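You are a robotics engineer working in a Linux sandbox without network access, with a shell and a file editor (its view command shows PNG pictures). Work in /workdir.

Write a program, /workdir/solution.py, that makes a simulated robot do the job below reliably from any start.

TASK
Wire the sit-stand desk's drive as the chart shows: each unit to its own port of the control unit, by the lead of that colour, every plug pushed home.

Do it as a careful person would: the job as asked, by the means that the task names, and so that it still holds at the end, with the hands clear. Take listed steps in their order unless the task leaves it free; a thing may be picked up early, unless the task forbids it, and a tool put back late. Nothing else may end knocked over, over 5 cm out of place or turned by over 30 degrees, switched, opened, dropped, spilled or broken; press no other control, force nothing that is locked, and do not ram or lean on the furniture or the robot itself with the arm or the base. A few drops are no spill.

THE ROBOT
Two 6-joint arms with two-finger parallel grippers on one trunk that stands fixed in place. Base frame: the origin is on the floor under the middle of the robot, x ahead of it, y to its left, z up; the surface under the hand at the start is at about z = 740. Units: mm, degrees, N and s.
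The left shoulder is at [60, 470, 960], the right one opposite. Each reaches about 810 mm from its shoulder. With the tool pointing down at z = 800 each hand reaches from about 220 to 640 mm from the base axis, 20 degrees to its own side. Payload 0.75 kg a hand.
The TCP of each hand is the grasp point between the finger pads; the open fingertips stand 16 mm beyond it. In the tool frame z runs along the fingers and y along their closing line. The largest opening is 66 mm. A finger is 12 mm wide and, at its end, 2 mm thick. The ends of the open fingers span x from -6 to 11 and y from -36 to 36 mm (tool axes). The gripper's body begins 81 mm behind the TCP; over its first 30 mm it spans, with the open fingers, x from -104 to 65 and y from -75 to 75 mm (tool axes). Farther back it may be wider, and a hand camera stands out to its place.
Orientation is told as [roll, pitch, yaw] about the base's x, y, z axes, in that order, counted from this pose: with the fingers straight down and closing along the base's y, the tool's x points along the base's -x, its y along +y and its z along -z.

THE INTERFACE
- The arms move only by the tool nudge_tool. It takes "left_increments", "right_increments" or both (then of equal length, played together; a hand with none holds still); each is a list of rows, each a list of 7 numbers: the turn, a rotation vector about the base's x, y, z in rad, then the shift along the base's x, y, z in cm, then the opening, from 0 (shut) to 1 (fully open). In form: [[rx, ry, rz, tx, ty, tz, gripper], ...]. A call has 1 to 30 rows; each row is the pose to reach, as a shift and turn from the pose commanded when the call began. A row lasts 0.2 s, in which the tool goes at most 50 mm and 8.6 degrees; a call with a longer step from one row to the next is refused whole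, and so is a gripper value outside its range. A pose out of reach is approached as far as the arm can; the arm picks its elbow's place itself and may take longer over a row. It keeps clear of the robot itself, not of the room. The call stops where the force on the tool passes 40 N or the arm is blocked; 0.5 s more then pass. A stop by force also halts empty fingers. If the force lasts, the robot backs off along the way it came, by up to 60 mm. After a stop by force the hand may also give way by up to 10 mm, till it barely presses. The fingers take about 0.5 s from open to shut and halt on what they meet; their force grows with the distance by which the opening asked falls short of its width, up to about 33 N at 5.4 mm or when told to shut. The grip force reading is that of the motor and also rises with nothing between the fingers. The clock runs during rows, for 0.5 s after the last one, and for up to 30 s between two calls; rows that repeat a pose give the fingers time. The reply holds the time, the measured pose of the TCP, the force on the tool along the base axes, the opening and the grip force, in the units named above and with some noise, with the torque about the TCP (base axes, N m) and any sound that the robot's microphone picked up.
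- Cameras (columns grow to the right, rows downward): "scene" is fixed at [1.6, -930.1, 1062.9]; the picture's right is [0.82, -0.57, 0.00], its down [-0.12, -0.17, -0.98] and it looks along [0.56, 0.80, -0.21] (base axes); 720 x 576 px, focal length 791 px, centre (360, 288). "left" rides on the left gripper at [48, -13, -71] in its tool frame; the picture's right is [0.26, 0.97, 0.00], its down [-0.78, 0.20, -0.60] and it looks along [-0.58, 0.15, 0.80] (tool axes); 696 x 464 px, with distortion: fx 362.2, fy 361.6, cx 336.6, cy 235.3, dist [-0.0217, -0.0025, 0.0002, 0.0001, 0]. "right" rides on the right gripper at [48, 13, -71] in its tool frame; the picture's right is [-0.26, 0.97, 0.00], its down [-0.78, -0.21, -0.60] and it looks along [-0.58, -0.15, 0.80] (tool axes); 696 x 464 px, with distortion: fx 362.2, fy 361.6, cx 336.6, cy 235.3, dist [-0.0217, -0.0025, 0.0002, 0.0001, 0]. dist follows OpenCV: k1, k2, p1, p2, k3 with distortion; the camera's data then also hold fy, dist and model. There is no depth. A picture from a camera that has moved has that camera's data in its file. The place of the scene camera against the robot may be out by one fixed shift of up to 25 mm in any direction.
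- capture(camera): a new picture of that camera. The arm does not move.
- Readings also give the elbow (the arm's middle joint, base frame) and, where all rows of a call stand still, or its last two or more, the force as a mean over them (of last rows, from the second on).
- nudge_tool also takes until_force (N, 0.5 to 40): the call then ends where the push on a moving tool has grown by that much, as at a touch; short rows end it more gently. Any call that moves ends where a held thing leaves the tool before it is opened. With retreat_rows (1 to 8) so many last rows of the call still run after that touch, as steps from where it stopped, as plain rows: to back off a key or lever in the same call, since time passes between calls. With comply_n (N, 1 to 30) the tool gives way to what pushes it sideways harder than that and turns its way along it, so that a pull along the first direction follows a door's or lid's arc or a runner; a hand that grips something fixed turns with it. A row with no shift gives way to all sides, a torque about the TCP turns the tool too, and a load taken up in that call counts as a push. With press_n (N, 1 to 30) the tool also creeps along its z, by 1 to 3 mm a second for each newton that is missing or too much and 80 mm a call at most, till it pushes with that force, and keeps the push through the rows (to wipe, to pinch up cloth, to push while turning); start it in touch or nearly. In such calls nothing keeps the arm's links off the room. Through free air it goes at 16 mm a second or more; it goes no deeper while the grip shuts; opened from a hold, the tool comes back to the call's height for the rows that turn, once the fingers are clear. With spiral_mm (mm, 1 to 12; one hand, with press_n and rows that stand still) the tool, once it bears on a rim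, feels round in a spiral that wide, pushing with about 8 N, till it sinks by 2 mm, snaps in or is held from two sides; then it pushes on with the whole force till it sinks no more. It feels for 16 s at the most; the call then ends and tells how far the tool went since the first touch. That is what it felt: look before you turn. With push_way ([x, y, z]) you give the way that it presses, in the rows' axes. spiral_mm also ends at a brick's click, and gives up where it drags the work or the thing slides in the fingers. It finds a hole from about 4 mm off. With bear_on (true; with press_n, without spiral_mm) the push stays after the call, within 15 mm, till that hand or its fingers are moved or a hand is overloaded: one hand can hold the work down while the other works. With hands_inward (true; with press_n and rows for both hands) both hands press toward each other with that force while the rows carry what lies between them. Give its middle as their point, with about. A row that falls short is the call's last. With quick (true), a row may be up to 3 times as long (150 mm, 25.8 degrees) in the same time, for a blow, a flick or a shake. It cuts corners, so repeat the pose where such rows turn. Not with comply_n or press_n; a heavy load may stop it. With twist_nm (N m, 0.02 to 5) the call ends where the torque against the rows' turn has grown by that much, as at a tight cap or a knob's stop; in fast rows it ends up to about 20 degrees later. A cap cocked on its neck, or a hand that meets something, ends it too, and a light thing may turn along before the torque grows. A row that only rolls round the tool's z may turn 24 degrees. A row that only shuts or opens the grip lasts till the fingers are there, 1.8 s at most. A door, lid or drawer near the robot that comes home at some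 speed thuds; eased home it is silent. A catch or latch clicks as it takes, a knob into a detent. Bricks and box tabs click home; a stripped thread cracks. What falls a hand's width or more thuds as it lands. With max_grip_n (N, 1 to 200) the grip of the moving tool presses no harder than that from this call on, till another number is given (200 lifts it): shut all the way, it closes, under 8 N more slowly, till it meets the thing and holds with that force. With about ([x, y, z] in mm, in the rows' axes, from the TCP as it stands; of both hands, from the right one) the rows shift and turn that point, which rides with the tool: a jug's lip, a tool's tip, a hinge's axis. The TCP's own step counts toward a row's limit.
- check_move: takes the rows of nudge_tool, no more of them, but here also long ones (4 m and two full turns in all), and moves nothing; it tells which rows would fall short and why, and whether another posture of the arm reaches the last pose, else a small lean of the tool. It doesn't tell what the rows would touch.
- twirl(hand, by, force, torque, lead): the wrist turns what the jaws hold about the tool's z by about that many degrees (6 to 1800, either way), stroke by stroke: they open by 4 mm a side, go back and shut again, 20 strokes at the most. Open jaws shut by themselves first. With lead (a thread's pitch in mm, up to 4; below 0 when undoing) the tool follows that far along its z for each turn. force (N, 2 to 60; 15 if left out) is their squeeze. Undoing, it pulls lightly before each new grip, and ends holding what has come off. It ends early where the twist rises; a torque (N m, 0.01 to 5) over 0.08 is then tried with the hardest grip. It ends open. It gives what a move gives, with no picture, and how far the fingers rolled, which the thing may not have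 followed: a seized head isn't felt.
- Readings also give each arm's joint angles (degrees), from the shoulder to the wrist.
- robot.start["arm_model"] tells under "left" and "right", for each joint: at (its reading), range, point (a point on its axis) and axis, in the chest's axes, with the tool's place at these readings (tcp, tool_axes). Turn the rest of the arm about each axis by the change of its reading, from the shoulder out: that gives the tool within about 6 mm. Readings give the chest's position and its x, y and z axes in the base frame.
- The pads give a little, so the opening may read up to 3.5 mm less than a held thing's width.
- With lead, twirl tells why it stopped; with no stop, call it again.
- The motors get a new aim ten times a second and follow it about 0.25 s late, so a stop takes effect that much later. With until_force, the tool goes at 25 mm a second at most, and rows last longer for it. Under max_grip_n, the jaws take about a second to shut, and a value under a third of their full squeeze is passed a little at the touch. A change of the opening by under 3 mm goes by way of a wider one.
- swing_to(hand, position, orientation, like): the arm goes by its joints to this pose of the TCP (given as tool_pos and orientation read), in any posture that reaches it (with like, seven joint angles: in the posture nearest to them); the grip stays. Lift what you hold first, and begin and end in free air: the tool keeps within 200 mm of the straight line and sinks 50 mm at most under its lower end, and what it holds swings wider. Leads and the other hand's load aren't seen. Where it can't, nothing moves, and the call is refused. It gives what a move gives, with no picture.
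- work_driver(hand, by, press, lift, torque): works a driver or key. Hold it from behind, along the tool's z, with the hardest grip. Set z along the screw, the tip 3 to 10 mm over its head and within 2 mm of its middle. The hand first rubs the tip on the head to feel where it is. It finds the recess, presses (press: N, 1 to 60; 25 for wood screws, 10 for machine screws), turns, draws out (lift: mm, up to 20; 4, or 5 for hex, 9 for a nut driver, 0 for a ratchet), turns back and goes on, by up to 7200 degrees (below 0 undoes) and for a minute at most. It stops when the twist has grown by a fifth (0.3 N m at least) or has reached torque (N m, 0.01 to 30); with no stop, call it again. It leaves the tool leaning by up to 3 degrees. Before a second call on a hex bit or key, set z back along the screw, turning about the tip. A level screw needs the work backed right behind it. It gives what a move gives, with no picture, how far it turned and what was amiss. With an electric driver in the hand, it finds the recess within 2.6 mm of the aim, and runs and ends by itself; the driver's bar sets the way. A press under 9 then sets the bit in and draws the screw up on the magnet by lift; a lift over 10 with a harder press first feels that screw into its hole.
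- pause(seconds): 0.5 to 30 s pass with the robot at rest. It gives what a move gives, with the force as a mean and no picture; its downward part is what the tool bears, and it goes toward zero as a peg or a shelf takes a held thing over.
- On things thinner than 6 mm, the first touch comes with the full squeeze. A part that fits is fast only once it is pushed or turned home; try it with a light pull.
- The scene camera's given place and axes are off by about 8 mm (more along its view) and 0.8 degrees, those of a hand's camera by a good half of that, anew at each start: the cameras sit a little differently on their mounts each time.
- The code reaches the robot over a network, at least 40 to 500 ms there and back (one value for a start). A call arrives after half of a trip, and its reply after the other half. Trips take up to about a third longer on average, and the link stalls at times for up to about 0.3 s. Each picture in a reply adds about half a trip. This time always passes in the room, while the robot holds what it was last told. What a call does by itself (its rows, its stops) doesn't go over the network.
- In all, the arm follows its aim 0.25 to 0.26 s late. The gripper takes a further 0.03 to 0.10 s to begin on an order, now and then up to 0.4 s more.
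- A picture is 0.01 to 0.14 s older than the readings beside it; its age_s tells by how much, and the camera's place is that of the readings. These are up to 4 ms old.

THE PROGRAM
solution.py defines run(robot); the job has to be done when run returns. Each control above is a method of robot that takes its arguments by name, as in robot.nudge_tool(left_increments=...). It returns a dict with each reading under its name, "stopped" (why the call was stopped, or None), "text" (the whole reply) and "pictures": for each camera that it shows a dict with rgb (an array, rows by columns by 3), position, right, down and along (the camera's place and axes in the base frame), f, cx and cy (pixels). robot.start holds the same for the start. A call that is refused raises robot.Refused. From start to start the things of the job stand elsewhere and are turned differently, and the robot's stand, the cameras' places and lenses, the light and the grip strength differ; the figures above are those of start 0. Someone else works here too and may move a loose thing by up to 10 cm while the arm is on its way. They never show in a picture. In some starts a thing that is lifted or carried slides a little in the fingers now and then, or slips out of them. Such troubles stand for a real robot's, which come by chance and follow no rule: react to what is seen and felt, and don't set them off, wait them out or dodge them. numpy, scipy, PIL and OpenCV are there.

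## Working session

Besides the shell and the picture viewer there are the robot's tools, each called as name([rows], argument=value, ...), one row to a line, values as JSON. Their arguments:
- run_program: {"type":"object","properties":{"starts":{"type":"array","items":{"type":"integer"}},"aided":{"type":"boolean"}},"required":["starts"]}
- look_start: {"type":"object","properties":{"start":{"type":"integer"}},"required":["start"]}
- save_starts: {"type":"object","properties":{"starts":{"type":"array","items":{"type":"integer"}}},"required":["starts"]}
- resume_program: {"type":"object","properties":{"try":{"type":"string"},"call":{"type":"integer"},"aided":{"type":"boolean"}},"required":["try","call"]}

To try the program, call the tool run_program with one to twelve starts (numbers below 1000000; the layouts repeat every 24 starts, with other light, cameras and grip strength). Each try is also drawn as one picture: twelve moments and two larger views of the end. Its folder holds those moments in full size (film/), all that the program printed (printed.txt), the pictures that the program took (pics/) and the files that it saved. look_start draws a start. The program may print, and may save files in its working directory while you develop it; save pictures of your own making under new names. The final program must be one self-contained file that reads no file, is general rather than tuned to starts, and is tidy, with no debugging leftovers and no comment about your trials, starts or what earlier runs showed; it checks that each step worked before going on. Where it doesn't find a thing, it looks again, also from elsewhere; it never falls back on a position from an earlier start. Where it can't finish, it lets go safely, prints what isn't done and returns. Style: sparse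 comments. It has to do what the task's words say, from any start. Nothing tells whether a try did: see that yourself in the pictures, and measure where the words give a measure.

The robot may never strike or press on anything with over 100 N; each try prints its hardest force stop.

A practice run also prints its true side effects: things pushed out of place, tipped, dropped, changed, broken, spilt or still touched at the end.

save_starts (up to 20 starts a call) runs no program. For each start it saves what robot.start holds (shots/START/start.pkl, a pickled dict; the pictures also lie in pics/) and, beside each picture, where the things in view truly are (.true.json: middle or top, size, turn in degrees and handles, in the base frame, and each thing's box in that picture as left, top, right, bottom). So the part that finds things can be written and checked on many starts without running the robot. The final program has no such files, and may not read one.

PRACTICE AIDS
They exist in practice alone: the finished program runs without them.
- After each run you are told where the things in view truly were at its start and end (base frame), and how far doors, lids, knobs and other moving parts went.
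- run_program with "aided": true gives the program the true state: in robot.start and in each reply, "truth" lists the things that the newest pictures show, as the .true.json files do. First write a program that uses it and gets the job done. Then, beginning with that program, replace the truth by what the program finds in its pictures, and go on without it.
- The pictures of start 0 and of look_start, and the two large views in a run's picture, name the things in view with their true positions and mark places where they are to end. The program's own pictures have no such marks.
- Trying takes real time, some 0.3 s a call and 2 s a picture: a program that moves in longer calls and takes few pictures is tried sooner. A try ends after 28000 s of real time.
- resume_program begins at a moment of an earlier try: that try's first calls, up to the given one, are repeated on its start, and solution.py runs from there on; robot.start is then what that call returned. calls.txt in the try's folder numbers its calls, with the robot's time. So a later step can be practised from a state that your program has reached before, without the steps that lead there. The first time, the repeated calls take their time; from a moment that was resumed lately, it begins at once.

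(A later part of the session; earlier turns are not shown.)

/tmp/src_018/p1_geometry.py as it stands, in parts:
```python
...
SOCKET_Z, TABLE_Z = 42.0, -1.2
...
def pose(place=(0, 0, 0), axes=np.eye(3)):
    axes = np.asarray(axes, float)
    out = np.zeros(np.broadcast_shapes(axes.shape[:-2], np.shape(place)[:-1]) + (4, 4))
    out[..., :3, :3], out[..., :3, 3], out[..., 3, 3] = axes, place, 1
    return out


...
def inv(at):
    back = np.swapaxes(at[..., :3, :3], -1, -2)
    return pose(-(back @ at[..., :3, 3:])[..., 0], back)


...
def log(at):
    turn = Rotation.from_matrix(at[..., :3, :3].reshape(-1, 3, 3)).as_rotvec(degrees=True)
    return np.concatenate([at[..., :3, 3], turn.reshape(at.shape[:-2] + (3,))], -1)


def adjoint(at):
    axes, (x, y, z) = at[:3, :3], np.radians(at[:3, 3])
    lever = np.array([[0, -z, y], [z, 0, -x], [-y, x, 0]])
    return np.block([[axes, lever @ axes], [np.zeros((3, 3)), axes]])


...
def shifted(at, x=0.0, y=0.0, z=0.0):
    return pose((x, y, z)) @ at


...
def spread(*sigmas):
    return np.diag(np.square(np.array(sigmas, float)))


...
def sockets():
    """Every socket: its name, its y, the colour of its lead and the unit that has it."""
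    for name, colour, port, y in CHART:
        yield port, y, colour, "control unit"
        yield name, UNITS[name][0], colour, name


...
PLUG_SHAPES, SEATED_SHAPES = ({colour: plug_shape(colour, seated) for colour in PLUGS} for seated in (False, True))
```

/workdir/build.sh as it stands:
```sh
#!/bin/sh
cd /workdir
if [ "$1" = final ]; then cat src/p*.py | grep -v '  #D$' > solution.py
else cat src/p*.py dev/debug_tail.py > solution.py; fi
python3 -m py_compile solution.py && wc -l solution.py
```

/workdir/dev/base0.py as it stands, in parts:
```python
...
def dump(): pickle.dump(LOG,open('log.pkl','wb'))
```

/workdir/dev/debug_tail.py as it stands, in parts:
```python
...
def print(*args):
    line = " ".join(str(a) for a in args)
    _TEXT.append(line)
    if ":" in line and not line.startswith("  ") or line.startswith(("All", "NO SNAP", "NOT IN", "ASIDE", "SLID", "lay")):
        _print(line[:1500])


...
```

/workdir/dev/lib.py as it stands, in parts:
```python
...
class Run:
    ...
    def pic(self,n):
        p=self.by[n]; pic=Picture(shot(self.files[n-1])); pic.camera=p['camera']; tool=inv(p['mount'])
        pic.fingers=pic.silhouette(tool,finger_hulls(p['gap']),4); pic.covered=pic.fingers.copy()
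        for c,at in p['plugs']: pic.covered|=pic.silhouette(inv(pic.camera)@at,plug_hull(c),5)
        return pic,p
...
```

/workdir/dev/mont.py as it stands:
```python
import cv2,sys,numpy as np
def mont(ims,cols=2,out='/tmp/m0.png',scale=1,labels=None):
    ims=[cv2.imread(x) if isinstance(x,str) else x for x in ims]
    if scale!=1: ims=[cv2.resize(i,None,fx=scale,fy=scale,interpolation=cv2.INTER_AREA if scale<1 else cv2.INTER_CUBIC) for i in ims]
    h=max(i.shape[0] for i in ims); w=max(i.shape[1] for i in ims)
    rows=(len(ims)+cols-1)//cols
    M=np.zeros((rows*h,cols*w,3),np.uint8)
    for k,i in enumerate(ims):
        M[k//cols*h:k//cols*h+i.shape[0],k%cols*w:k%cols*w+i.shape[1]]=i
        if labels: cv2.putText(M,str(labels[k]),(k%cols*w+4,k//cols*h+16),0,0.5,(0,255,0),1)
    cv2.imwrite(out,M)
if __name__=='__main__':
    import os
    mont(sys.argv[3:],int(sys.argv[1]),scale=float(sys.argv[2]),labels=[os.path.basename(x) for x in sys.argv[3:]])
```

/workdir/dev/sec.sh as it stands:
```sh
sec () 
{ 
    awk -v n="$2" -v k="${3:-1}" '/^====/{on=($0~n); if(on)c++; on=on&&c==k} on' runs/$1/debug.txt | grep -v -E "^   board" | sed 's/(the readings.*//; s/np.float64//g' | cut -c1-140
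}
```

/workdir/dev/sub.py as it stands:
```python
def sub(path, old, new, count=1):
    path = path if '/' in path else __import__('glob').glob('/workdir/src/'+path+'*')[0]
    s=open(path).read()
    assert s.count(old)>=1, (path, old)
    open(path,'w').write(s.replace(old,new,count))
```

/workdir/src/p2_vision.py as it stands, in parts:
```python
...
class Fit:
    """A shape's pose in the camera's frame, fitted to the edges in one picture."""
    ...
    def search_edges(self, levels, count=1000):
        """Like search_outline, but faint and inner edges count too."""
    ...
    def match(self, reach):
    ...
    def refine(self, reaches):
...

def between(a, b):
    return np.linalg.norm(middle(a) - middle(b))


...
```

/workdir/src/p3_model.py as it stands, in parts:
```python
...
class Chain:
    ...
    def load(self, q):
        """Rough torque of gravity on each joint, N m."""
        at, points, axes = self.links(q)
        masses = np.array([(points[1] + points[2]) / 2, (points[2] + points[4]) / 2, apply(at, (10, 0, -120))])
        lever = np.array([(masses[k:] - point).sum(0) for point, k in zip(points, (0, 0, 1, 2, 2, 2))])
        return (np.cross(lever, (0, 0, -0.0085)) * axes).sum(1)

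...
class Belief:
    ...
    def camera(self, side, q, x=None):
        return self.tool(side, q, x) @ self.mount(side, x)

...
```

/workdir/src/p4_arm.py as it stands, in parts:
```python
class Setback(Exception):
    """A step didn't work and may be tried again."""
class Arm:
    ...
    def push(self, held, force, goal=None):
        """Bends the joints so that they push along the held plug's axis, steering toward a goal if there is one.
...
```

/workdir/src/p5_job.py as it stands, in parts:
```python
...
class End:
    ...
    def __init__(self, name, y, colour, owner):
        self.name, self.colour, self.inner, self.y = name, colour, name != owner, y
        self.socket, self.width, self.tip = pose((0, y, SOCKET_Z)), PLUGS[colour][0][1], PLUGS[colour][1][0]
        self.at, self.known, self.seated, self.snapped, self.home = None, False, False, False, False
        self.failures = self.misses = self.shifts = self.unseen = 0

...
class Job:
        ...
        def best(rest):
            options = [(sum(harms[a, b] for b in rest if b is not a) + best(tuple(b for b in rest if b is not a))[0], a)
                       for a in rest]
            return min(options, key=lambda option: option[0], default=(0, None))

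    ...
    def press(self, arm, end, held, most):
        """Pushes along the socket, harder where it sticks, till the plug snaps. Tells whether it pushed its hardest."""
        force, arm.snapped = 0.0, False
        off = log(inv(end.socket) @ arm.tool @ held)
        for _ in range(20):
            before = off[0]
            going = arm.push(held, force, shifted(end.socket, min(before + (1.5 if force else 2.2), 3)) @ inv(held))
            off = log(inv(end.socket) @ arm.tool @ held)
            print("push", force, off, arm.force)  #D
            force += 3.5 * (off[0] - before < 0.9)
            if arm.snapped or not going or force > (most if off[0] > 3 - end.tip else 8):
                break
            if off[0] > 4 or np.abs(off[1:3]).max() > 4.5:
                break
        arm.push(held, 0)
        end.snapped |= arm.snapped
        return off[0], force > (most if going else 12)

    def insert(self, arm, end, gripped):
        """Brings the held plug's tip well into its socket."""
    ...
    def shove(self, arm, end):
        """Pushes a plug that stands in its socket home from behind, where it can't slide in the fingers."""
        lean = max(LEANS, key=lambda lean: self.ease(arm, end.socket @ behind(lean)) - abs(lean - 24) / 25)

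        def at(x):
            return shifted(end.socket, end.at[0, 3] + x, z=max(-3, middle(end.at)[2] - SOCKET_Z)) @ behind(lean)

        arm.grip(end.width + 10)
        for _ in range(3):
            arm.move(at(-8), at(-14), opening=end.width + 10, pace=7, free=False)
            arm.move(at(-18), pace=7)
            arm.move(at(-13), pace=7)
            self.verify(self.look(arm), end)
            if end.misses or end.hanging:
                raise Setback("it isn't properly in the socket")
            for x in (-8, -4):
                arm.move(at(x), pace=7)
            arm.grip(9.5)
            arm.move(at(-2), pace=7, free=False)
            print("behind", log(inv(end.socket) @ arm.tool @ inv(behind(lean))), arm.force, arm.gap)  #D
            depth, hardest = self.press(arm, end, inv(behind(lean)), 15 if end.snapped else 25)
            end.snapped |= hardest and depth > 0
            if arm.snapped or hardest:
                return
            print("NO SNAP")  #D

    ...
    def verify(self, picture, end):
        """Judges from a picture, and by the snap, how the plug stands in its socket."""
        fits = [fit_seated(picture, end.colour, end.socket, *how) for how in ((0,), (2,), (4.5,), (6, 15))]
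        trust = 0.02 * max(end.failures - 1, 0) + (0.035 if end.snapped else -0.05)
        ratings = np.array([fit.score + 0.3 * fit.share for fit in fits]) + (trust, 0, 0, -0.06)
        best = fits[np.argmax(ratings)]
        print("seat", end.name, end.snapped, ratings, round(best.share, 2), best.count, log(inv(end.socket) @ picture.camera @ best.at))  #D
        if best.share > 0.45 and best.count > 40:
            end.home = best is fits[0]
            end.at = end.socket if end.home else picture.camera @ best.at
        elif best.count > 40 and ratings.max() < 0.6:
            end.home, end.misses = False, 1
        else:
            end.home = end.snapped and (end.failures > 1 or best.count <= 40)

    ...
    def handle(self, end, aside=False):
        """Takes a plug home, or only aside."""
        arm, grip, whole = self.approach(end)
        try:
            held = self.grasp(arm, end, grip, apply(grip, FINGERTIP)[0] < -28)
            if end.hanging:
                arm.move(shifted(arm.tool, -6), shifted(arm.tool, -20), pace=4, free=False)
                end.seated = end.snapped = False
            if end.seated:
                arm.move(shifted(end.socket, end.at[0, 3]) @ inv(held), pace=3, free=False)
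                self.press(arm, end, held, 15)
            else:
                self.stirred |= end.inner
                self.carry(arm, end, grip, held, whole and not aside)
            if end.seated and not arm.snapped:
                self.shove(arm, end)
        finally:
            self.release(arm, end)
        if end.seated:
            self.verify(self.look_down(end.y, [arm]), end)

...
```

View /tmp/m0.png

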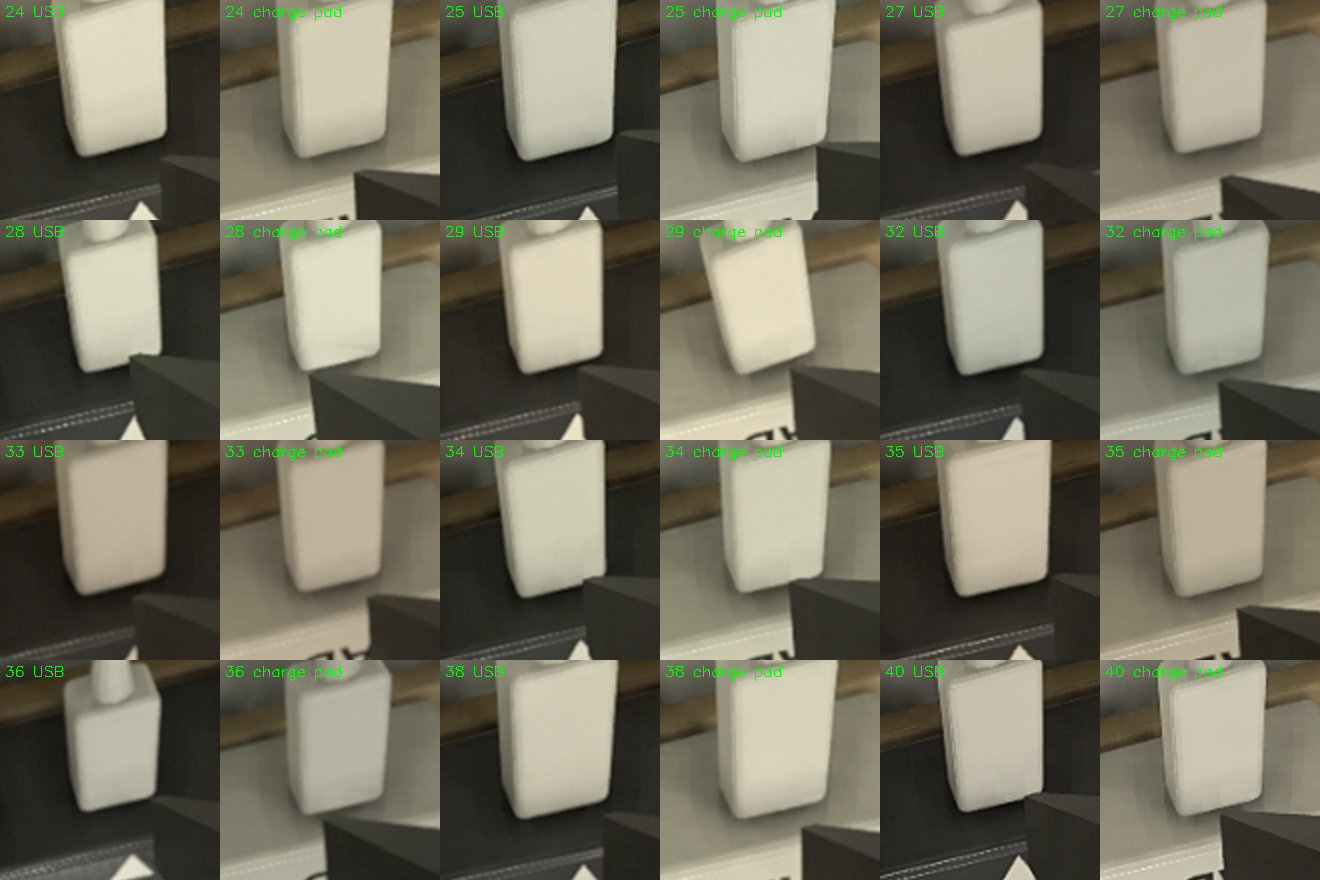

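View /workdir/runs/019_start29/film.png

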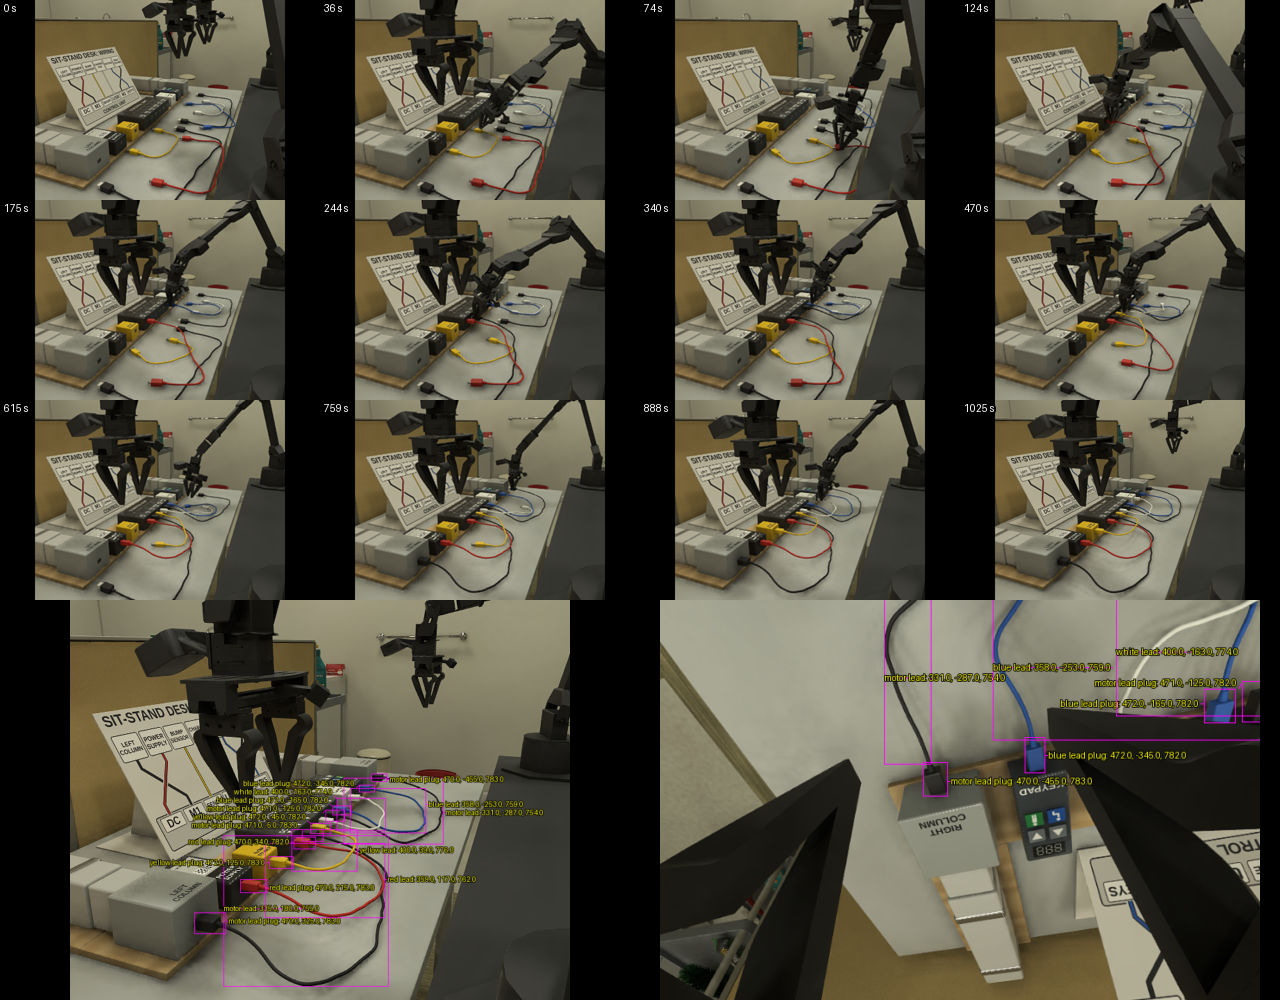

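```bash
cd /workdir && grep -B1 "seat charge" runs/019_start29/debug.txt | cut -c1-150; grep -h "^seat" runs/019_*/debug.txt | python3 -c "
import sys,re
for l in sys.stdin:
    v=[float(x) for x in re.findall(r'\[(.*?)\]',l)[1].split()]
    if abs(v[5])>3.5 or v[0]<-0.9: print(l.strip()[:130])
"
```

```text
   [pic 90] call 672 right
seat charge pad True [1.22 1.19 0.85 0.96] 0.81 82 [-0.6  -0.46 -0.32  0.22 -0.61  6.14]
--
   [pic 95] call 684 right
seat charge pad True [1.18 1.16 0.78 0.75] 0.74 75 [-0.46 -0.38 -0.3  -0.22 -0.73  4.86]
--
   [pic 104] call 736 right
seat charge pad True [1.17 1.12 0.74 0.9 ] 0.74 76 [-0.45 -0.42 -0.32 -0.16 -0.85  5.84]
seat M1 False [0.9  1.02 1.05 1.  ] 0.76 81 [-4.54 -0.25 -0.46 -0.34  0.9   0.03]
seat DC False [1.02 1.16 1.2  1.12] 0.85 80 [-4.47  0.59 -0.07  0.18  1.12 -0.33]
seat USB False [1.01 1.14 1.19 1.14] 0.75 80 [-4.4  -1.58 -0.17 -1.46  1.61  1.41]
seat keypad False [0.99 1.12 1.17 1.09] 0.81 80 [-4.48  0.26  0.19  0.44  0.92  0.11]
seat left column False [0.77 0.85 0.78 0.81] 0.58 79 [-1.99  0.1  -0.06 -0.52  0.73 -0.13]
seat right column False [0.63 0.76 0.77 0.68] 0.67 79 [-4.26 -0.41  0.35 -1.16  2.02  3.15]
seat bump sensor False [0.94 1.1  1.14 0.99] 0.88 79 [-4.56  0.33  0.14 -0.4  -0.06 -0.59]
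seat charge pad False [1.04 1.14 1.15 1.1 ] 0.76 80 [-4.32  0.21  0.53  0.42  2.79 -0.27]
seat KEYS False [1.09 1.2  1.19 1.11] 0.85 80 [-2.16 -0.26 -0.05  0.59 -0.08  0.82]
seat M2 False [0.54 0.62 0.7  0.7 ] 0.57 79 [-5.8  -1.75 -0.05  0.13  2.29  5.87]
seat USB False [0.63 0.78 0.91 0.89] 0.39 79 [-4.5  -0.71 -0.11 -0.69 -0.27  6.  ]
seat keypad False [1.05 1.17 1.08 1.1 ] 0.93 63 [-2.08 -0.06  0.37 -1.04  1.91  0.2 ]
seat charge pad False [1.04 1.15 1.18 1.13] 0.78 80 [-4.34  0.07  0.41 -0.28  1.17 -0.05]
seat DC False [1.11 1.17 1.16 1.08] 0.8 79 [-2.11  0.03  0.13  0.81  0.4   0.54]
seat KEYS False [1.06 1.14 1.16 1.09] 0.79 79 [-4.37 -0.06  0.61  0.59  0.88 -0.02]
seat M1 False [0.85 1.03 1.01 0.93] 0.75 79 [-2.2  -0.4  -0.31  0.92  0.71 -0.37]
seat M2 False [0.83 0.94 0.99 0.91] 0.75 80 [-4.55 -0.98 -0.03  0.13  1.1  -0.28]
seat power supply False [0.98 1.14 1.2  1.12] 0.85 80 [-4.58 -0.47  0.35 -1.16  0.46  0.6 ]
seat left column False [0.87 0.99 0.92 0.88] 0.73 81 [-1.99  0.05 -0.35  1.42  0.03  0.47]
seat right column False [0.82 0.89 0.81 0.79] 0.63 81 [-1.83 -0.64  0.17 -1.58  1.4  -1.21]
seat bump sensor False [0.96 1.07 1.1  1.03] 0.8 80 [-4.61  0.28 -0.17 -1.12  0.04  0.48]
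seat charge pad False [0.91 1.04 1.12 1.04] 0.83 79 [-4.61 -0.15 -0.24  0.39 -1.46  0.13]
seat DC False [1.03 1.15 1.18 1.12] 0.82 79 [-4.43 -0.1   0.44 -0.1   1.22 -0.05]
seat KEYS False [1.06 1.15 1.17 1.12] 0.81 79 [-4.39  0.24  0.47  0.35  1.06 -0.04]
seat M1 False [0.89 1.06 1.06 0.96] 0.81 81 [-4.43 -0.21  0.28 -0.38  0.77  0.9 ]
seat SENSE False [1.1  1.19 1.22 1.14] 0.8 79 [-4.42 -0.03  0.5  -0.64  0.77 -0.27]
seat USB False [1.   1.22 1.24 1.17] 0.85 79 [-4.52 -0.72 -0.07 -0.08  1.   -0.44]
seat keypad False [1.06 1.15 1.13 1.07] 0.82 79 [-2.    0.16  0.23  0.28  0.53 -0.33]
seat left column False [0.9  1.02 1.02 0.96] 0.79 81 [-4.24 -0.34  0.61 -0.11  2.39  1.53]
seat right column False [0.76 0.96 0.91 0.85] 0.7 81 [-2.14  0.06 -0.42 -0.17  0.56 -0.56]
seat bump sensor False [1.02 1.09 1.1  1.03] 0.82 79 [-4.35 -0.11  0.66  0.02  1.3   0.29]
seat KEYS False [1.06 1.14 1.18 1.1 ] 0.85 80 [-4.44  0.05  0.51  0.73  1.02 -0.55]
seat M1 False [0.86 1.02 1.02 0.95] 0.74 81 [-4.33  0.19  0.48  1.01  1.91 -0.72]
seat M2 False [0.88 1.01 1.01 0.94] 0.67 81 [-4.35  0.18  0.39  0.13  1.29 -1.14]
seat SENSE False [1.08 1.21 1.22 1.16] 0.84 80 [-4.44  0.85 -0.26  1.25 -0.31  0.21]
seat power supply False [1.06 1.16 1.16 1.1 ] 0.78 79 [-4.36 -0.36  0.75 -0.84  2.6  -0.4 ]
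seat keypad False [0.97 1.09 1.13 1.07] 0.78 80 [-4.43  0.1   0.32  0.56  1.39  0.43]
seat bump sensor False [1.02 1.1  1.11 1.03] 0.82 80 [-4.33 -0.05  0.6  -0.43  1.83 -0.11]
seat charge pad True [1.22 1.19 0.85 0.96] 0.81 82 [-0.6  -0.46 -0.32  0.22 -0.61  6.14]
seat USB True [1.12 1.19 1.04 1.05] 0.72 77 [-2.01  0.41  0.14 -0.45 -0.04 -0.59]
seat charge pad True [1.18 1.16 0.78 0.75] 0.74 75 [-0.46 -0.38 -0.3  -0.22 -0.73  4.86]
seat charge pad True [1.17 1.12 0.74 0.9 ] 0.74 76 [-0.45 -0.42 -0.32 -0.16 -0.85  5.84]
seat DC False [0.98 1.13 1.17 1.1 ] 0.81 80 [-4.57  0.26  0.36  1.07  0.72 -0.33]
seat KEYS False [1.06 1.16 1.18 1.11] 0.84 80 [-4.27  0.39  0.77  0.83  1.23 -0.68]
seat M1 False [0.91 1.02 1.01 0.95] 0.72 80 [-2.1   0.03 -0.17  1.04  1.23 -0.71]
seat M2 False [0.93 0.98 0.94 0.88] 0.65 81 [-1.93  0.23  0.18 -0.69  0.4  -2.6 ]
seat SENSE False [1.11 1.18 1.21 1.14] 0.8 80 [-4.32  0.19  0.71  0.66  0.77 -0.51]
seat left column False [0.92 0.96 0.81 0.82] 0.73 81 [-1.82  0.16  0.29  1.62  1.36  1.7 ]
seat right column False [0.89 0.94 0.77 0.79] 0.68 81 [-1.81  0.52  0.24  0.18  1.84 -0.23]
seat bump sensor False [1.03 1.07 1.08 0.97] 0.77 80 [-4.31 -0.15  0.74 -0.75  1.64  0.2 ]
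seat charge pad False [0.92 1.03 1.08 1.  ] 0.8 80 [-4.29  0.23  0.43 -0.16  1.72 -0.31]
seat USB True [1.18 1.18 0.89 0.91] 0.72 77 [-1.61  0.36  0.33 -0.2   0.92 -0.75]
seat DC False [0.97 1.15 1.19 1.11] 0.81 80 [-4.63 -0.13  0.12 -0.6   0.3  -0.17]
seat M2 False [0.91 0.97 0.93 0.84] 0.64 81 [-1.86 -0.31  0.15 -0.91  0.32  1.36]
seat M1 False [0.84 0.93 0.91 0.88] 0.65 81 [-2.1  -0.44 -0.31 -0.06  0.57  1.31]
seat SENSE False [1.1  1.18 1.21 1.13] 0.76 79 [-4.59 -0.05  0.33 -0.35  0.96  0.04]
seat USB False [1.1  1.17 1.21 1.14] 0.77 80 [-4.43  0.63  0.68  1.11  0.71  0.62]
seat power supply False [1.06 1.15 1.19 1.12] 0.81 80 [-4.37 -0.41  0.64 -0.6   1.34  0.13]
seat left column False [0.88 1.   0.98 0.93] 0.73 81 [-2.04  0.06 -0.19  1.5  -0.49  0.97]
seat right column False [0.89 1.   0.9  0.86] 0.8 83 [-1.9  -0.07 -0.1  -1.11  1.05 -0.44]
seat M1 False [0.92 1.03 1.05 0.96] 0.79 80 [-4.34 -0.02  0.43  0.29  2.53 -0.64]
seat SENSE False [1.05 1.17 1.22 1.15] 0.8 79 [-4.55  0.73 -0.11  0.41 -0.76 -0.68]
seat USB False [1.14 1.19 1.17 1.14] 0.7 79 [-2.12  0.39  0.11  1.35  1.1   1.25]
seat power supply False [1.06 1.16 1.18 1.11] 0.82 80 [-4.38 -0.22  0.73 -1.01  1.94 -0.17]
seat keypad False [0.97 1.07 1.12 1.05] 0.8 79 [-4.36 -0.45  0.56  0.35  2.17  0.7 ]
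seat right column False [0.86 0.96 0.83 0.84] 0.64 81 [-1.83 -0.46 -0.02 -2.39  2.34 -1.89]
seat bump sensor False [1.03 1.1  1.07 0.96] 0.82 80 [-2.02  0.19  0.01 -1.2   1.61  0.22]
seat DC True [0.94 1.13 1.12 1.06] 0.81 81 [-2.6  -0.21 -0.45 -2.79 -1.58  1.61]
seat M1 False [0.84 0.95 0.97 0.91] 0.73 81 [-4.49  0.44  0.3   0.12  1.15 -1.53]
seat SENSE False [1.11 1.17 1.19 1.11] 0.69 79 [-4.48 -0.56  0.39 -0.73  0.76  0.02]
seat USB False [0.94 1.19 1.23 1.15] 0.83 80 [-4.49 -1.24 -0.31 -0.69  0.68 -0.1 ]
seat charge pad False [0.95 1.12 1.15 1.08] 0.8 80 [-4.44 -0.15  0.09 -0.06  0.43 -0.44]
seat DC False [1.08 1.18 1.17 1.1 ] 0.8 80 [-2.16  0.2  -0.25 -0.9   0.46 -0.03]
seat KEYS False [1.02 1.13 1.12 1.06] 0.71 80 [-2.1   0.39  0.15  1.37 -0.23  0.56]
seat SENSE False [1.11 1.19 1.17 1.09] 0.77 80 [-2.03  0.93 -0.1   0.53  1.6  -0.81]
seat USB False [1.09 1.16 1.17 1.1 ] 0.68 79 [-4.46 -0.14  0.74  1.    3.2   0.66]
seat USB True [1.18 1.18 1.13 1.1 ] 0.65 81 [-1.94 -0.14  0.24  0.18 -0.77  1.85]
seat power supply False [1.11 1.15 1.13 1.08] 0.7 80 [-1.95 -0.32  0.45 -1.14  1.24 -0.59]
seat keypad False [0.98 1.15 1.15 1.07] 0.83 80 [-2.32 -0.15 -0.35  0.87 -0.86  1.5 ]
seat left column False [1.04 1.1  1.09 0.98] 0.74 82 [-1.9  -0.1   0.11  0.47  0.86  1.16]
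seat DC False [0.99 1.15 1.18 1.09] 0.85 80 [-4.59  0.12  0.29  0.91  0.58  0.13]
seat M2 False [0.78 0.9  0.84 0.75] 0.65 79 [-2.07 -1.11 -0.47  0.16  0.35  2.71]
seat KEYS False [1.06 1.12 1.18 1.1 ] 0.81 80 [-4.46  0.1   0.63  1.11  0.93  0.14]
seat M1 False [0.87 0.96 0.98 0.89] 0.77 63 [-4.38 -0.03  0.41 -0.32 -0.62 -0.75]
seat left column False [0.87 0.97 0.92 0.88] 0.74 63 [-1.85 -0.5   0.15  0.3   1.7   0.25]
seat bump sensor False [0.94 1.05 1.04 0.95] 0.77 80 [-2.17  0.06 -0.18 -1.63  1.01  0.3 ]
seat DC False [1.02 1.16 1.18 1.12] 0.82 80 [-4.49  0.08  0.35  0.6  -0.32  0.01]
seat M2 False [0.69 0.93 0.98 0.87] 0.72 81 [-4.56 -1.34 -0.02 -0.65  0.9   0.31]
seat SENSE False [0.7  1.01 1.01 1.03] 0.72 80 [-4.86 -2.13 -0.38 -1.92  1.19  1.16]
seat USB False [0.62 0.88 0.98 0.9 ] 0.56 79 [-4.33 -0.81  0.31 -0.09  0.64  4.2 ]
seat left column False [0.86 0.97 0.92 0.88] 0.75 81 [-1.87  0.49  0.07  1.14  1.25  0.17]
seat bump sensor False [0.95 1.02 0.97 0.96] 0.68 80 [-2.11  0.23 -0.09 -1.39  0.79  0.46]
seat charge pad False [0.99 1.09 1.07 1.05] 0.74 80 [-2.14 -0.21 -0.14  1.19  0.92  0.11]
```

```bash
cd /workdir && grep -n "^seat .* True" runs/019_*/debug.txt | python3 -c "
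import sys,re
for l in sys.stdin:
    v=[float(x) for x in re.findall(r'\[(.*?)\]',l)[1].split()]
    if v[0]<-0.9: print(l.strip()[5:130])
"; . dev/sec.sh; grep "^seat USB" runs/019_start29/debug.txt runs/019_start32/debug.txt runs/019_start36/debug.txt | cut -c10-130;  grep "^seat DC" runs/019_start34/debug.txt | cut -c1-130; sec 019_start34 DC 1 | tail -22;  sec 019_start34 DC 2 | head -30
```

```text
019_start29/debug.txt:471:seat USB True [1.12 1.19 1.04 1.05] 0.72 77 [-2.01  0.41  0.14 -0.45 -0.04 -0.59]
019_start32/debug.txt:469:seat USB True [1.18 1.18 0.89 0.91] 0.72 77 [-1.61  0.36  0.33 -0.2   0.92 -0.75]
019_start34/debug.txt:529:seat DC True [0.94 1.13 1.12 1.06] 0.81 81 [-2.6  -0.21 -0.45 -2.79 -1.58  1.61]
019_start36/debug.txt:240:seat USB True [1.18 1.18 1.13 1.1 ] 0.65 81 [-1.94 -0.14  0.24  0.18 -0.77  1.85]
start29/debug.txt:seat USB True [1.23 1.18 0.94 1.04] 0.77 81 [-0.55  0.01 -0.21  1.06 -0.75  3.34]
start29/debug.txt:seat USB True [1.12 1.19 1.04 1.05] 0.72 77 [-2.01  0.41  0.14 -0.45 -0.04 -0.59]
start29/debug.txt:seat USB True [1.26 1.22 1.14 1.12] 0.78 80 [-0.06  0.68  0.2   0.74 -0.57  0.16]
start29/debug.txt:seat USB True [1.24 1.12 0.86 0.9 ] 0.75 81 [ 0.    0.08  0.07  0.53 -0.12  0.27]
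start29/debug.txt:seat USB True [1.21 1.12 0.77 0.88] 0.67 76 [-0.07  0.32  0.08 -0.72 -0.12 -0.31]
start32/debug.txt:seat USB True [1.22 1.19 0.94 1.05] 0.7 81 [-0.59  0.59 -0.28  1.11 -1.08 -0.25]
start32/debug.txt:seat USB True [1.18 1.18 0.89 0.91] 0.72 77 [-1.61  0.36  0.33 -0.2   0.92 -0.75]
start32/debug.txt:seat USB True [1.28 1.23 1.09 1.13] 0.84 80 [-0.06  0.53  0.21  0.81  0.2   0.29]
start32/debug.txt:seat USB True [1.23 1.12 0.9  0.91] 0.69 81 [-0.    0.25  0.03  0.34 -0.07  0.11]
start32/debug.txt:seat USB True [1.23 1.11 0.8  0.94] 0.72 78 [-0.03  0.36  0.09 -0.47 -0.12 -0.34]
start36/debug.txt:seat USB False [1.09 1.16 1.17 1.1 ] 0.68 79 [-4.46 -0.14  0.74  1.    3.2   0.66]
start36/debug.txt:seat USB True [1.18 1.18 1.13 1.1 ] 0.65 81 [-1.94 -0.14  0.24  0.18 -0.77  1.85]
start36/debug.txt:seat USB True [1.26 1.2  1.1  1.13] 0.73 80 [ 0.07 -0.85  0.3  -0.34  0.57  0.06]
start36/debug.txt:seat USB True [1.28 1.2  1.03 1.15] 0.77 81 [ 0.03 -0.04 -0.    0.38  0.35 -0.08]
start36/debug.txt:seat USB True [1.22 1.15 0.95 1.07] 0.67 78 [ 0.01 -0.09  0.14 -0.61 -0.36 -0.58]
seat DC True [1.15 0.92 0.7  0.73] 0.79 83 [ 0.15 -0.04 -0.   -0.47  0.88  0.21]
seat DC True [0.94 1.13 1.12 1.06] 0.81 81 [-2.6  -0.21 -0.45 -2.79 -1.58  1.61]
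seat DC True [1.22 1.18 1.08 1.07] 0.81 80 [-0.09 -0.13  0.06 -0.68 -0.47 -0.01]
seat DC True [1.16 1.06 0.74 0.69] 0.84 81 [-0.01 -0.1  -0.09 -0.44  0.11  0.36]
seat DC True [1.23 1.05 0.74 0.71] 0.92 75 [ 0.12 -0.13 -0.01 -0.22  0.37  0.8 ]
check 0.71 [-0.59  0.48  0.88 -0.05 -0.75  0.09] 0.7 [-1.29  0.35  1.29 -0.03 -0.47  0.16]
nearer 0.7
-8 [-17.66  -0.44   0.16  -0.08  -0.02   0.17] [-10.3  12.9   2.8]
-5 [-14.66  -0.93   0.78  -0.06  -0.12   0.1 ] [-9.5 13.2  2.4]
-2 [-11.38  -0.    -0.14   0.05  -0.12   0.05] [-10.3  13.4   2.7]
push 0.0 [-9.89 -0.66  0.35  0.05 -0.12  0.07] [-10.2  12.5   2.8]
push 0.0 [-7.98  0.06  0.63  0.08 -0.12  0.08] [-10.1  13.8   2.6]
push 0.0 [-6.8   0.23 -0.01  0.18 -0.01  0.14] [-9.8 11.5  3.1]
push 0.0 [-6.3   0.23 -0.03  0.28  0.09  0.3 ] [-12.9  15.5   2.8]
push 3.5 [-5.13  0.53 -0.07  0.3   0.1  -0.1 ] [-11.2   8.4   1.9]
push 3.5 [-4.72  0.49 -0.06  0.29  0.1   0.1 ] [-16.   16.4   2.2]
push 7.0 [-3.11  0.33 -0.09  0.1   0.29  0.13] [-19.5  13.9   1.9]
push 7.0 [-2.31  0.16 -0.1   0.01  0.29  0.3 ] [-22.9  18.6   3.6]
push 10.5 [ 0.46  0.62 -0.15 -0.06  0.31  0.18] [-23.2  14.4   0.6]
   !! 66 96.0 ['heard: snap']
push 10.5 [ 1.75  0.49 -0.24 -0.25  0.21  0.29] [-18.3   8.9   0.5]
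   [pic 13] call 72 left
seat DC True [1.15 0.92 0.7  0.73] 0.79 83 [ 0.15 -0.04 -0.   -0.47  0.88  0.21]
   [pic 14] call 75 right
found 37.0 [-27.47 -87.61   4.77] [-1.51 -0.7  -3.13]
   [pic 15] call 77 right
found 0.6 [-28.01 -87.66   4.64] [-1.42  0.41 -3.46]
==== DC red left 15 True True [-13.83   0.    12.13]
   [pic 106] call 753 left
gap 16.0 offset [-1.33  0.81 -0.64  0.12  0.41 -0.09]
push 0.0 [-2.3   0.3  -0.87 -0.01  0.17  0.2 ] [-9.1  8.7  3.9]
push 3.5 [-2.27  0.44 -0.8  -0.    0.47  0.13] [-18.6  17.3   0.6]
push 7.0 [-1.08  0.39 -0.61  0.19  0.56  0.3 ] [-24.7  20.6  -1.3]
push 7.0 [-0.69  0.34 -0.62  0.2   0.57  0.11] [-24.4  18.4  -0.3]
push 10.5 [ 1.12  0.37 -0.48  0.    0.37  0.15] [-15.3   3.5  -1.7]
push 10.5 [ 1.09  0.35 -0.45  0.11  0.56  0.2 ] [-31.1  20.8  -0.6]
push 14.0 [ 1.56  0.28 -0.21  0.13  0.69 -0.19] [ -7.3 -10.9  -1.6]
   [pic 107] call 772 left
seat DC True [1.22 1.18 1.08 1.07] 0.81 80 [-0.09 -0.13  0.06 -0.68 -0.47 -0.01]
behind [-2.47 -0.53  0.    0.09 -0.05  0.21] [-10.3  13.4   2.9] 9.4
push 0.0 [-0.58 -0.03 -0.61  0.1  -0.05  0.22] [-10.   12.7   2.5]
push 0.0 [ 0.19 -0.44 -0.6   0.11  0.05  0.13] [-10.7  14.5   3.2]
push 3.5 [ 0.52 -0.47 -0.85  0.11  0.36 -0.06] [-15.   14.2   3.5]
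push 7.0 [ 0.75  0.18 -0.84  0.01  0.35  0.4 ] [-16.8   9.1   1.4]
push 10.5 [ 0.92 -0.16 -0.77  0.11  0.54  0.37] [-17.4   5.3   1.6]
push 14.0 [ 1.15  0.01 -0.79  0.    0.44  0.72] [-18.3   1.5   1.3]
   [pic 108] call 788 left
seat DC True [1.16 1.06 0.74 0.69] 0.84 81 [-0.01 -0.1  -0.09 -0.44  0.11  0.36]
   [pic 109] call 790 left
seat left column True [1.06 0.87 0.78 0.78] 0.64 84 [ 0.17  0.13 -0.04  1.13  0.19 -0.25]
   [pic 110] call 792 left
seat power supply True [1.14 0.95 0.6  0.65] 0.76 79 [ 0.14  0.09 -0.04  2.12  0.19 -0.85]
seat bump sensor True [1.17 1.01 0.69 0.71] 0.77 72 [ 0.15 -0.05 -0.01  0.21  0.35 -0.26]
   [pic 111] call 795 right
seat M1 True [1.01 0.88 0.65 0.63] 0.7 83 [ 0.05 -0.26 -0.06  0.44  0.77  1.4 ]
seat DC True [1.23 1.05 0.74 0.71] 0.92 75 [ 0.12 -0.13 -0.01 -0.22  0.37  0.8 ]
seat SENSE True [1.22 1.13 0.77 0.97] 0.75 79 [ 0.03 -0.12  0.04 -0.12  0.37  0.64]
```

```bash
cd /workdir && cat > dev/t_gapx.py <<'E'
exec(open('/workdir/dev/lib.py').read())
import re
Y={n:(y,c) for n,y,c,o in sockets()}
def free(picture,colour,socket,out=0.8,sx=1.0):
    prior=inv(picture.camera)@socket@pose((-out,0,0)); about=adjoint(pose((out,0,0)))
    fit=Fit(picture,SEATED_SHAPES[colour],prior,about@spread(sx,.3,.2,1.5,1.2,2.5)@about.T,colour,picture.fingers)
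    return fit.search_edges((4,3,2,2),300).refine((3,2,2))
rows=[]
for d in sorted(glob.glob('/workdir/runs/'+sys.argv[1]))[int(sys.argv[2])::2]:
    name=os.path.basename(d); r=Run(name); L=open(d+'/debug.txt').read().split('\n'); seen=[]
    for l in L:
        if l.startswith('   [pic'): pic=int(l.split()[1][:-1])
        m=re.match(r'seat (.*) (True) \[(.*?)\].*\[(.*?)\]',l)
        if m: seen.append((m[1],pic,np.array(m[3].split(),float),np.array(m[4].split(),float)))
    for i,(k,n,rat,tw) in enumerate(seen):
        p,_=r.pic(n); y,c=Y[k]; s=pose((0,y,SOCKET_Z)); f=free(p,c,s)
        rows.append(dict(run=name,end=k,colour=c,pic=n,rat=rat,tw=tw,free=log(inv(s)@p.camera@f.at),share=f.share,last=all(x[0]!=k for x in seen[i+1:]),first=all(x[0]!=k for x in seen[:i])))
pickle.dump(rows,open(f'/tmp/gapx{sys.argv[2]}.pkl','wb'))
E
(timeout 570 python3 dev/t_gapx.py '01[89]_*' 0 & timeout 570 python3 dev/t_gapx.py '01[89]_*' 1; wait); python3 - <<'E'
import pickle,numpy as np
np.set_printoptions(suppress=True,precision=2,linewidth=200)
R=pickle.load(open('/tmp/gapx0.pkl','rb'))+pickle.load(open('/tmp/gapx1.pkl','rb'))
for c in('black','red','yellow','blue','white'):
  for w in('first','last'):
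    x=np.array([r['free'][0] for r in R if r['colour']==c and r[w]]); print(c,w,len(x),np.percentile(x,[0,5,25,50,75,95,100]))
for r in sorted(R,key=lambda r:(r['run'],r['end'],r['pic'])):
    if r['free'][0]<-0.7 or abs(r['free'][5])>4: print(r['run'],r['end'],r['pic'],'LAST' if r['last'] else '',r['free'][[0,2,4,5]],round(r['share'],2),r['tw'][[0,2,5]],r['rat'][:2])
E
```

```text
black first 80 [-1.15 -0.51 -0.09  0.13  0.27  0.44  0.91]
black last 80 [-1.07 -0.77 -0.34 -0.06  0.18  0.31  0.83]
red first 40 [-0.59 -0.46 -0.08  0.18  0.23  0.33  0.39]
red last 40 [-0.79 -0.64 -0.25 -0.05  0.09  0.2   0.32]
yellow first 40 [-1.15 -0.66 -0.16  0.02  0.13  0.31  0.44]
yellow last 40 [-0.83 -0.58 -0.27 -0.01  0.13  0.32  0.46]
blue first 40 [-0.44 -0.16  0.04  0.27  0.36  0.57  0.81]
blue last 40 [-0.79 -0.68 -0.23  0.01  0.07  0.24  0.6 ]
white first 40 [-1.36 -1.04 -0.4  -0.05  0.04  0.3   0.47]
white last 40 [-1.13 -0.85 -0.41 -0.11 -0.03  0.14  0.54]
018_start13 left column 66  [-1.15 -0.09 -0.29 -0.38] 0.79 [-0.66 -0.45 -0.32] [1.12 1.11]
018_start13 left column 84 LAST [-1.07 -0.09 -0.23 -0.4 ] 0.78 [-0.61 -0.46 -0.41] [1.11 1.1 ]
018_start15 SENSE 40  [-0.78  0.04 -0.77 -2.86] 0.85 [-0.2  -0.25 -2.79] [1.21 1.2 ]
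018_start15 SENSE 88 LAST [-0.83 -0.   -0.15 -2.46] 0.74 [-0.39 -0.28 -2.27] [1.23 1.2 ]
018_start2 power supply 82 LAST [-0.78  0.02  0.77 -1.09] 0.93 [-0.45 -0.19 -1.4 ] [1.19 1.13]
018_start22 bump sensor 80  [-1.15 -0.09 -0.37  0.61] 0.79 [-0.56 -0.45  0.63] [1.12 1.1 ]
018_start22 bump sensor 88 LAST [-0.82 -0.06 -0.04  0.6 ] 0.77 [-0.42 -0.29  0.92] [1.15 1.08]
018_start23 M2 91 LAST [-0.75 -0.01  0.19  0.64] 0.59 [-0.12 -0.19  0.56] [0.75 0.64]
018_start23 charge pad 87  [-1.13 -0.    0.04 -0.17] 0.76 [-0.64 -0.36  0.07] [1.21 1.19]
018_start23 charge pad 92 LAST [-1.13  0.04  0.44 -0.91] 0.83 [-0.6  -0.25 -1.45] [1.19 1.18]
018_start7 KEYS 105 LAST [-0.72 -0.03  0.06 -1.1 ] 0.91 [-0.22 -0.04 -0.59] [1.2  1.16]
019_start27 M1 86 LAST [-0.77 -0.01  0.22  3.13] 0.69 [-0.14 -0.15  2.49] [0.77 0.72]
019_start27 charge pad 83  [-0.71 -0.02  0.02 -0.04] 0.7 [-0.37 -0.27  0.12] [1.22 1.16]
019_start27 charge pad 88 LAST [-0.79 -0.02  0.19  0.05] 0.79 [-0.44 -0.28 -0.31] [1.21 1.18]
019_start28 M1 26  [-0.73 -0.05 -0.23  0.34] 0.71 [-0.09 -0.16  0.44] [0.82 0.72]
019_start28 M1 88 LAST [-0.82 -0.06 -0.52  0.32] 0.63 [-0.23 -0.21  0.21] [0.82 0.74]
019_start28 charge pad 85  [-0.92 -0.03  0.   -0.86] 0.73 [-0.5  -0.34 -0.58] [1.22 1.17]
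019_start28 charge pad 90 LAST [-0.84  0.01  0.05 -0.8 ] 0.83 [-0.49 -0.23 -1.04] [1.22 1.15]
019_start29 DC 93  [-0.76 -0.02  0.33  2.77] 0.93 [-0.29 -0.24  2.48] [1.22 1.14]
019_start29 DC 102 LAST [-0.79 -0.02  0.38  2.69] 0.92 [-0.29 -0.25  2.4 ] [1.2  1.15]
019_start29 USB 47  [-0.95  0.05  0.08  3.14] 0.77 [-0.55 -0.21  3.34] [1.23 1.18]
019_start29 USB 94  [-1.91  0.05 -0.2  -0.75] 0.71 [-2.01  0.14 -0.59] [1.12 1.19]
019_start29 charge pad 90  [-1.03  0.01  0.36  5.96] 0.82 [-0.6  -0.32  6.14] [1.22 1.19]
019_start29 charge pad 95  [-0.91 -0.02  0.12  5.43] 0.79 [-0.46 -0.3   4.86] [1.18 1.16]
019_start29 charge pad 104 LAST [-0.97 -0.03  0.08  6.34] 0.75 [-0.45 -0.32  5.84] [1.17 1.12]
019_start32 USB 49  [-1.03  0.02 -0.1  -0.6 ] 0.7 [-0.59 -0.28 -0.25] [1.22 1.19]
019_start32 USB 93  [-1.26  0.06  0.11 -1.12] 0.67 [-1.61  0.33 -0.75] [1.18 1.18]
019_start34 DC 102  [-3.18 -0.11 -0.38  2.02] 0.77 [-2.6  -0.45  1.61] [0.94 1.13]
019_start34 KEYS 103  [-0.77 -0.01 -0.02  0.19] 0.89 [-0.48 -0.24  0.49] [1.19 1.14]
019_start34 KEYS 112 LAST [-0.79 -0.   -0.08  0.04] 0.91 [-0.5  -0.24  0.35] [1.2  1.14]
019_start35 M2 92 LAST [-0.75 -0.05 -0.2  -1.08] 0.66 [-0.33 -0.27 -0.55] [0.79 0.78]
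019_start35 right column 77  [-0.87 -0.08 -0.01  0.1 ] 0.83 [-0.52 -0.41  0.14] [1.2  1.16]
019_start35 right column 94 LAST [-0.86 -0.08  0.05  0.13] 0.8 [-0.5  -0.42  0.18] [1.21 1.17]
019_start36 USB 42  [-1.36  0.02 -1.11  2.01] 0.64 [-1.94  0.24  1.85] [1.18 1.18]
019_start38 M2 89 LAST [-0.84 -0.06  0.04 -1.95] 0.54 [-0.38 -0.32 -1.6 ] [0.74 0.68]
```

```bash
cd /workdir && cp -r src /tmp/src_019 && python3 - <<'E'
import sys,re; sys.path.insert(0,'/workdir/dev')
from sub import sub
sub('p2','''def between(a, b):''','''def seat_gap(picture, colour, socket):
    """How far a plug that looks seated still stands out of its socket, mm."""
    prior = inv(picture.camera) @ shifted(socket, -0.8)
    fit = Fit(picture, SEATED_SHAPES[colour], prior, spread(1, 0.3, 0.2, 1.5, 1.2, 2.5), colour, picture.fingers)
    fit.search_edges((4, 3, 2, 2), 300).refine((3, 2, 2))
    return -(picture.camera @ fit.at)[0, 3] if fit.share > 0.6 else 0.0


def between(a, b):''')
sub('p5','''            end.home = best is fits[0]
            end.at = end.socket if end.home else picture.camera @ best.at
''','''            end.home = best is fits[0] and seat_gap(picture, end.colour, end.socket) < 0.75 + 0.4 * end.presses
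            if best is fits[0] and not end.home:  #D
                print("SHORT", end.name, round(seat_gap(picture, end.colour, end.socket), 2))  #D
            end.at = end.socket if end.home else picture.camera @ best.at
''')
sub('p5','self.failures = self.misses = self.shifts = self.unseen = 0','self.failures = self.misses = self.shifts = self.presses = self.unseen = 0')
sub('p5','''                self.press(arm, end, held, 15)
''','''                self.press(arm, end, held, 15)
                end.presses += 1
''')
sub('p5','''                raise Setback("it isn't properly in the socket")
''','''                raise Setback("it isn't properly in the socket")
            if end.home and end.snapped:
                return
''')
sub('p5','''        arm.push(held, 0)
        end.snapped |= arm.snapped
''','''        if arm.snapped and going:
            arm.push(held, np.clip(force, 7, 14), shifted(end.socket, off[0] + 1) @ inv(held))
            print("push on", log(inv(end.socket) @ arm.tool @ held), arm.force)  #D
        arm.push(held, 0)
        end.snapped |= arm.snapped
''')
s=open('/workdir/dev/debug_tail.py').read().replace('"ASIDE", "SLID", "lay"','"SHORT"').replace('"NO SNAP", "NOT IN", ','"NO SNAP", ')
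open('/workdir/dev/debug_tail.py','w').write(s)
E
sed -n '/def press/,/def insert/p' src/p5_job.py; ./build.sh; . dev/sec.sh; sec 019_start36 "" 0; grep -B6 -A3 "stopped in" runs/019_start36/debug.txt | cut -c1-150
```

```text
    def press(self, arm, end, held, most):
        """Pushes along the socket, harder where it sticks, till the plug snaps. Tells whether it pushed its hardest."""
        force, arm.snapped = 0.0, False
        off = log(inv(end.socket) @ arm.tool @ held)
        for _ in range(20):
            before = off[0]
            going = arm.push(held, force, shifted(end.socket, min(before + (1.5 if force else 2.2), 3)) @ inv(held))
            off = log(inv(end.socket) @ arm.tool @ held)
            print("push", force, off, arm.force)  #D
            force += 3.5 * (off[0] - before < 0.9)
            if arm.snapped or not going or force > (most if off[0] > 3 - end.tip else 8):
                break
            if off[0] > 4 or np.abs(off[1:3]).max() > 4.5:
                break
        if arm.snapped and going:
            arm.push(held, np.clip(force, 7, 14), shifted(end.socket, off[0] + 1) @ inv(held))
            print("push on", log(inv(end.socket) @ arm.tool @ held), arm.force)  #D
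        arm.push(held, 0)
        end.snapped |= arm.snapped
        return off[0], force > (most if going else 12)

    def insert(self, arm, end, gripped):
1551 solution.py
push 7.0 [ 0.18  0.54 -0.11 -0.02  0.49 -0.  ] [-18.8  -2.8  -1.2]
push 7.0 [ 0.6   0.03  0.13 -0.02  0.4  -0.3 ] [-16.7  -2.5   0.5]
push 10.5 [ 0.98  0.3   0.19  0.09  0.48 -0.16] [-21.7  -1.5  -0.9]
push 14.0 [ 1.26  0.01  0.67 -0.12  0.49 -0.24] [-30.5  -2.5   0.3]
push 17.5 [ 1.46 -0.38  0.77 -0.12  0.47 -0.24] [-36.   -5.   -0.3]
push 21.0 [ 1.64  0.16  1.41 -0.02  0.6  -0.49] [-36.6  -5.5  -6.3]
   !! 611 802.5 ['stopped in row 3 (right hand): the force on the tool passed its limit at 40 N (the readings are from after the stop); the commanded 
push 24.5 [ 0.95  0.76  1.38 -0.09  1.22 -0.58] [-1.4  0.3 -0.7]
   [pic 76] call 617 right
seat right column True [1.21 0.99 0.74 0.78] 0.79 84 [ 0.2   0.14 -0.04 -1.07  0.14 -0.12]
```

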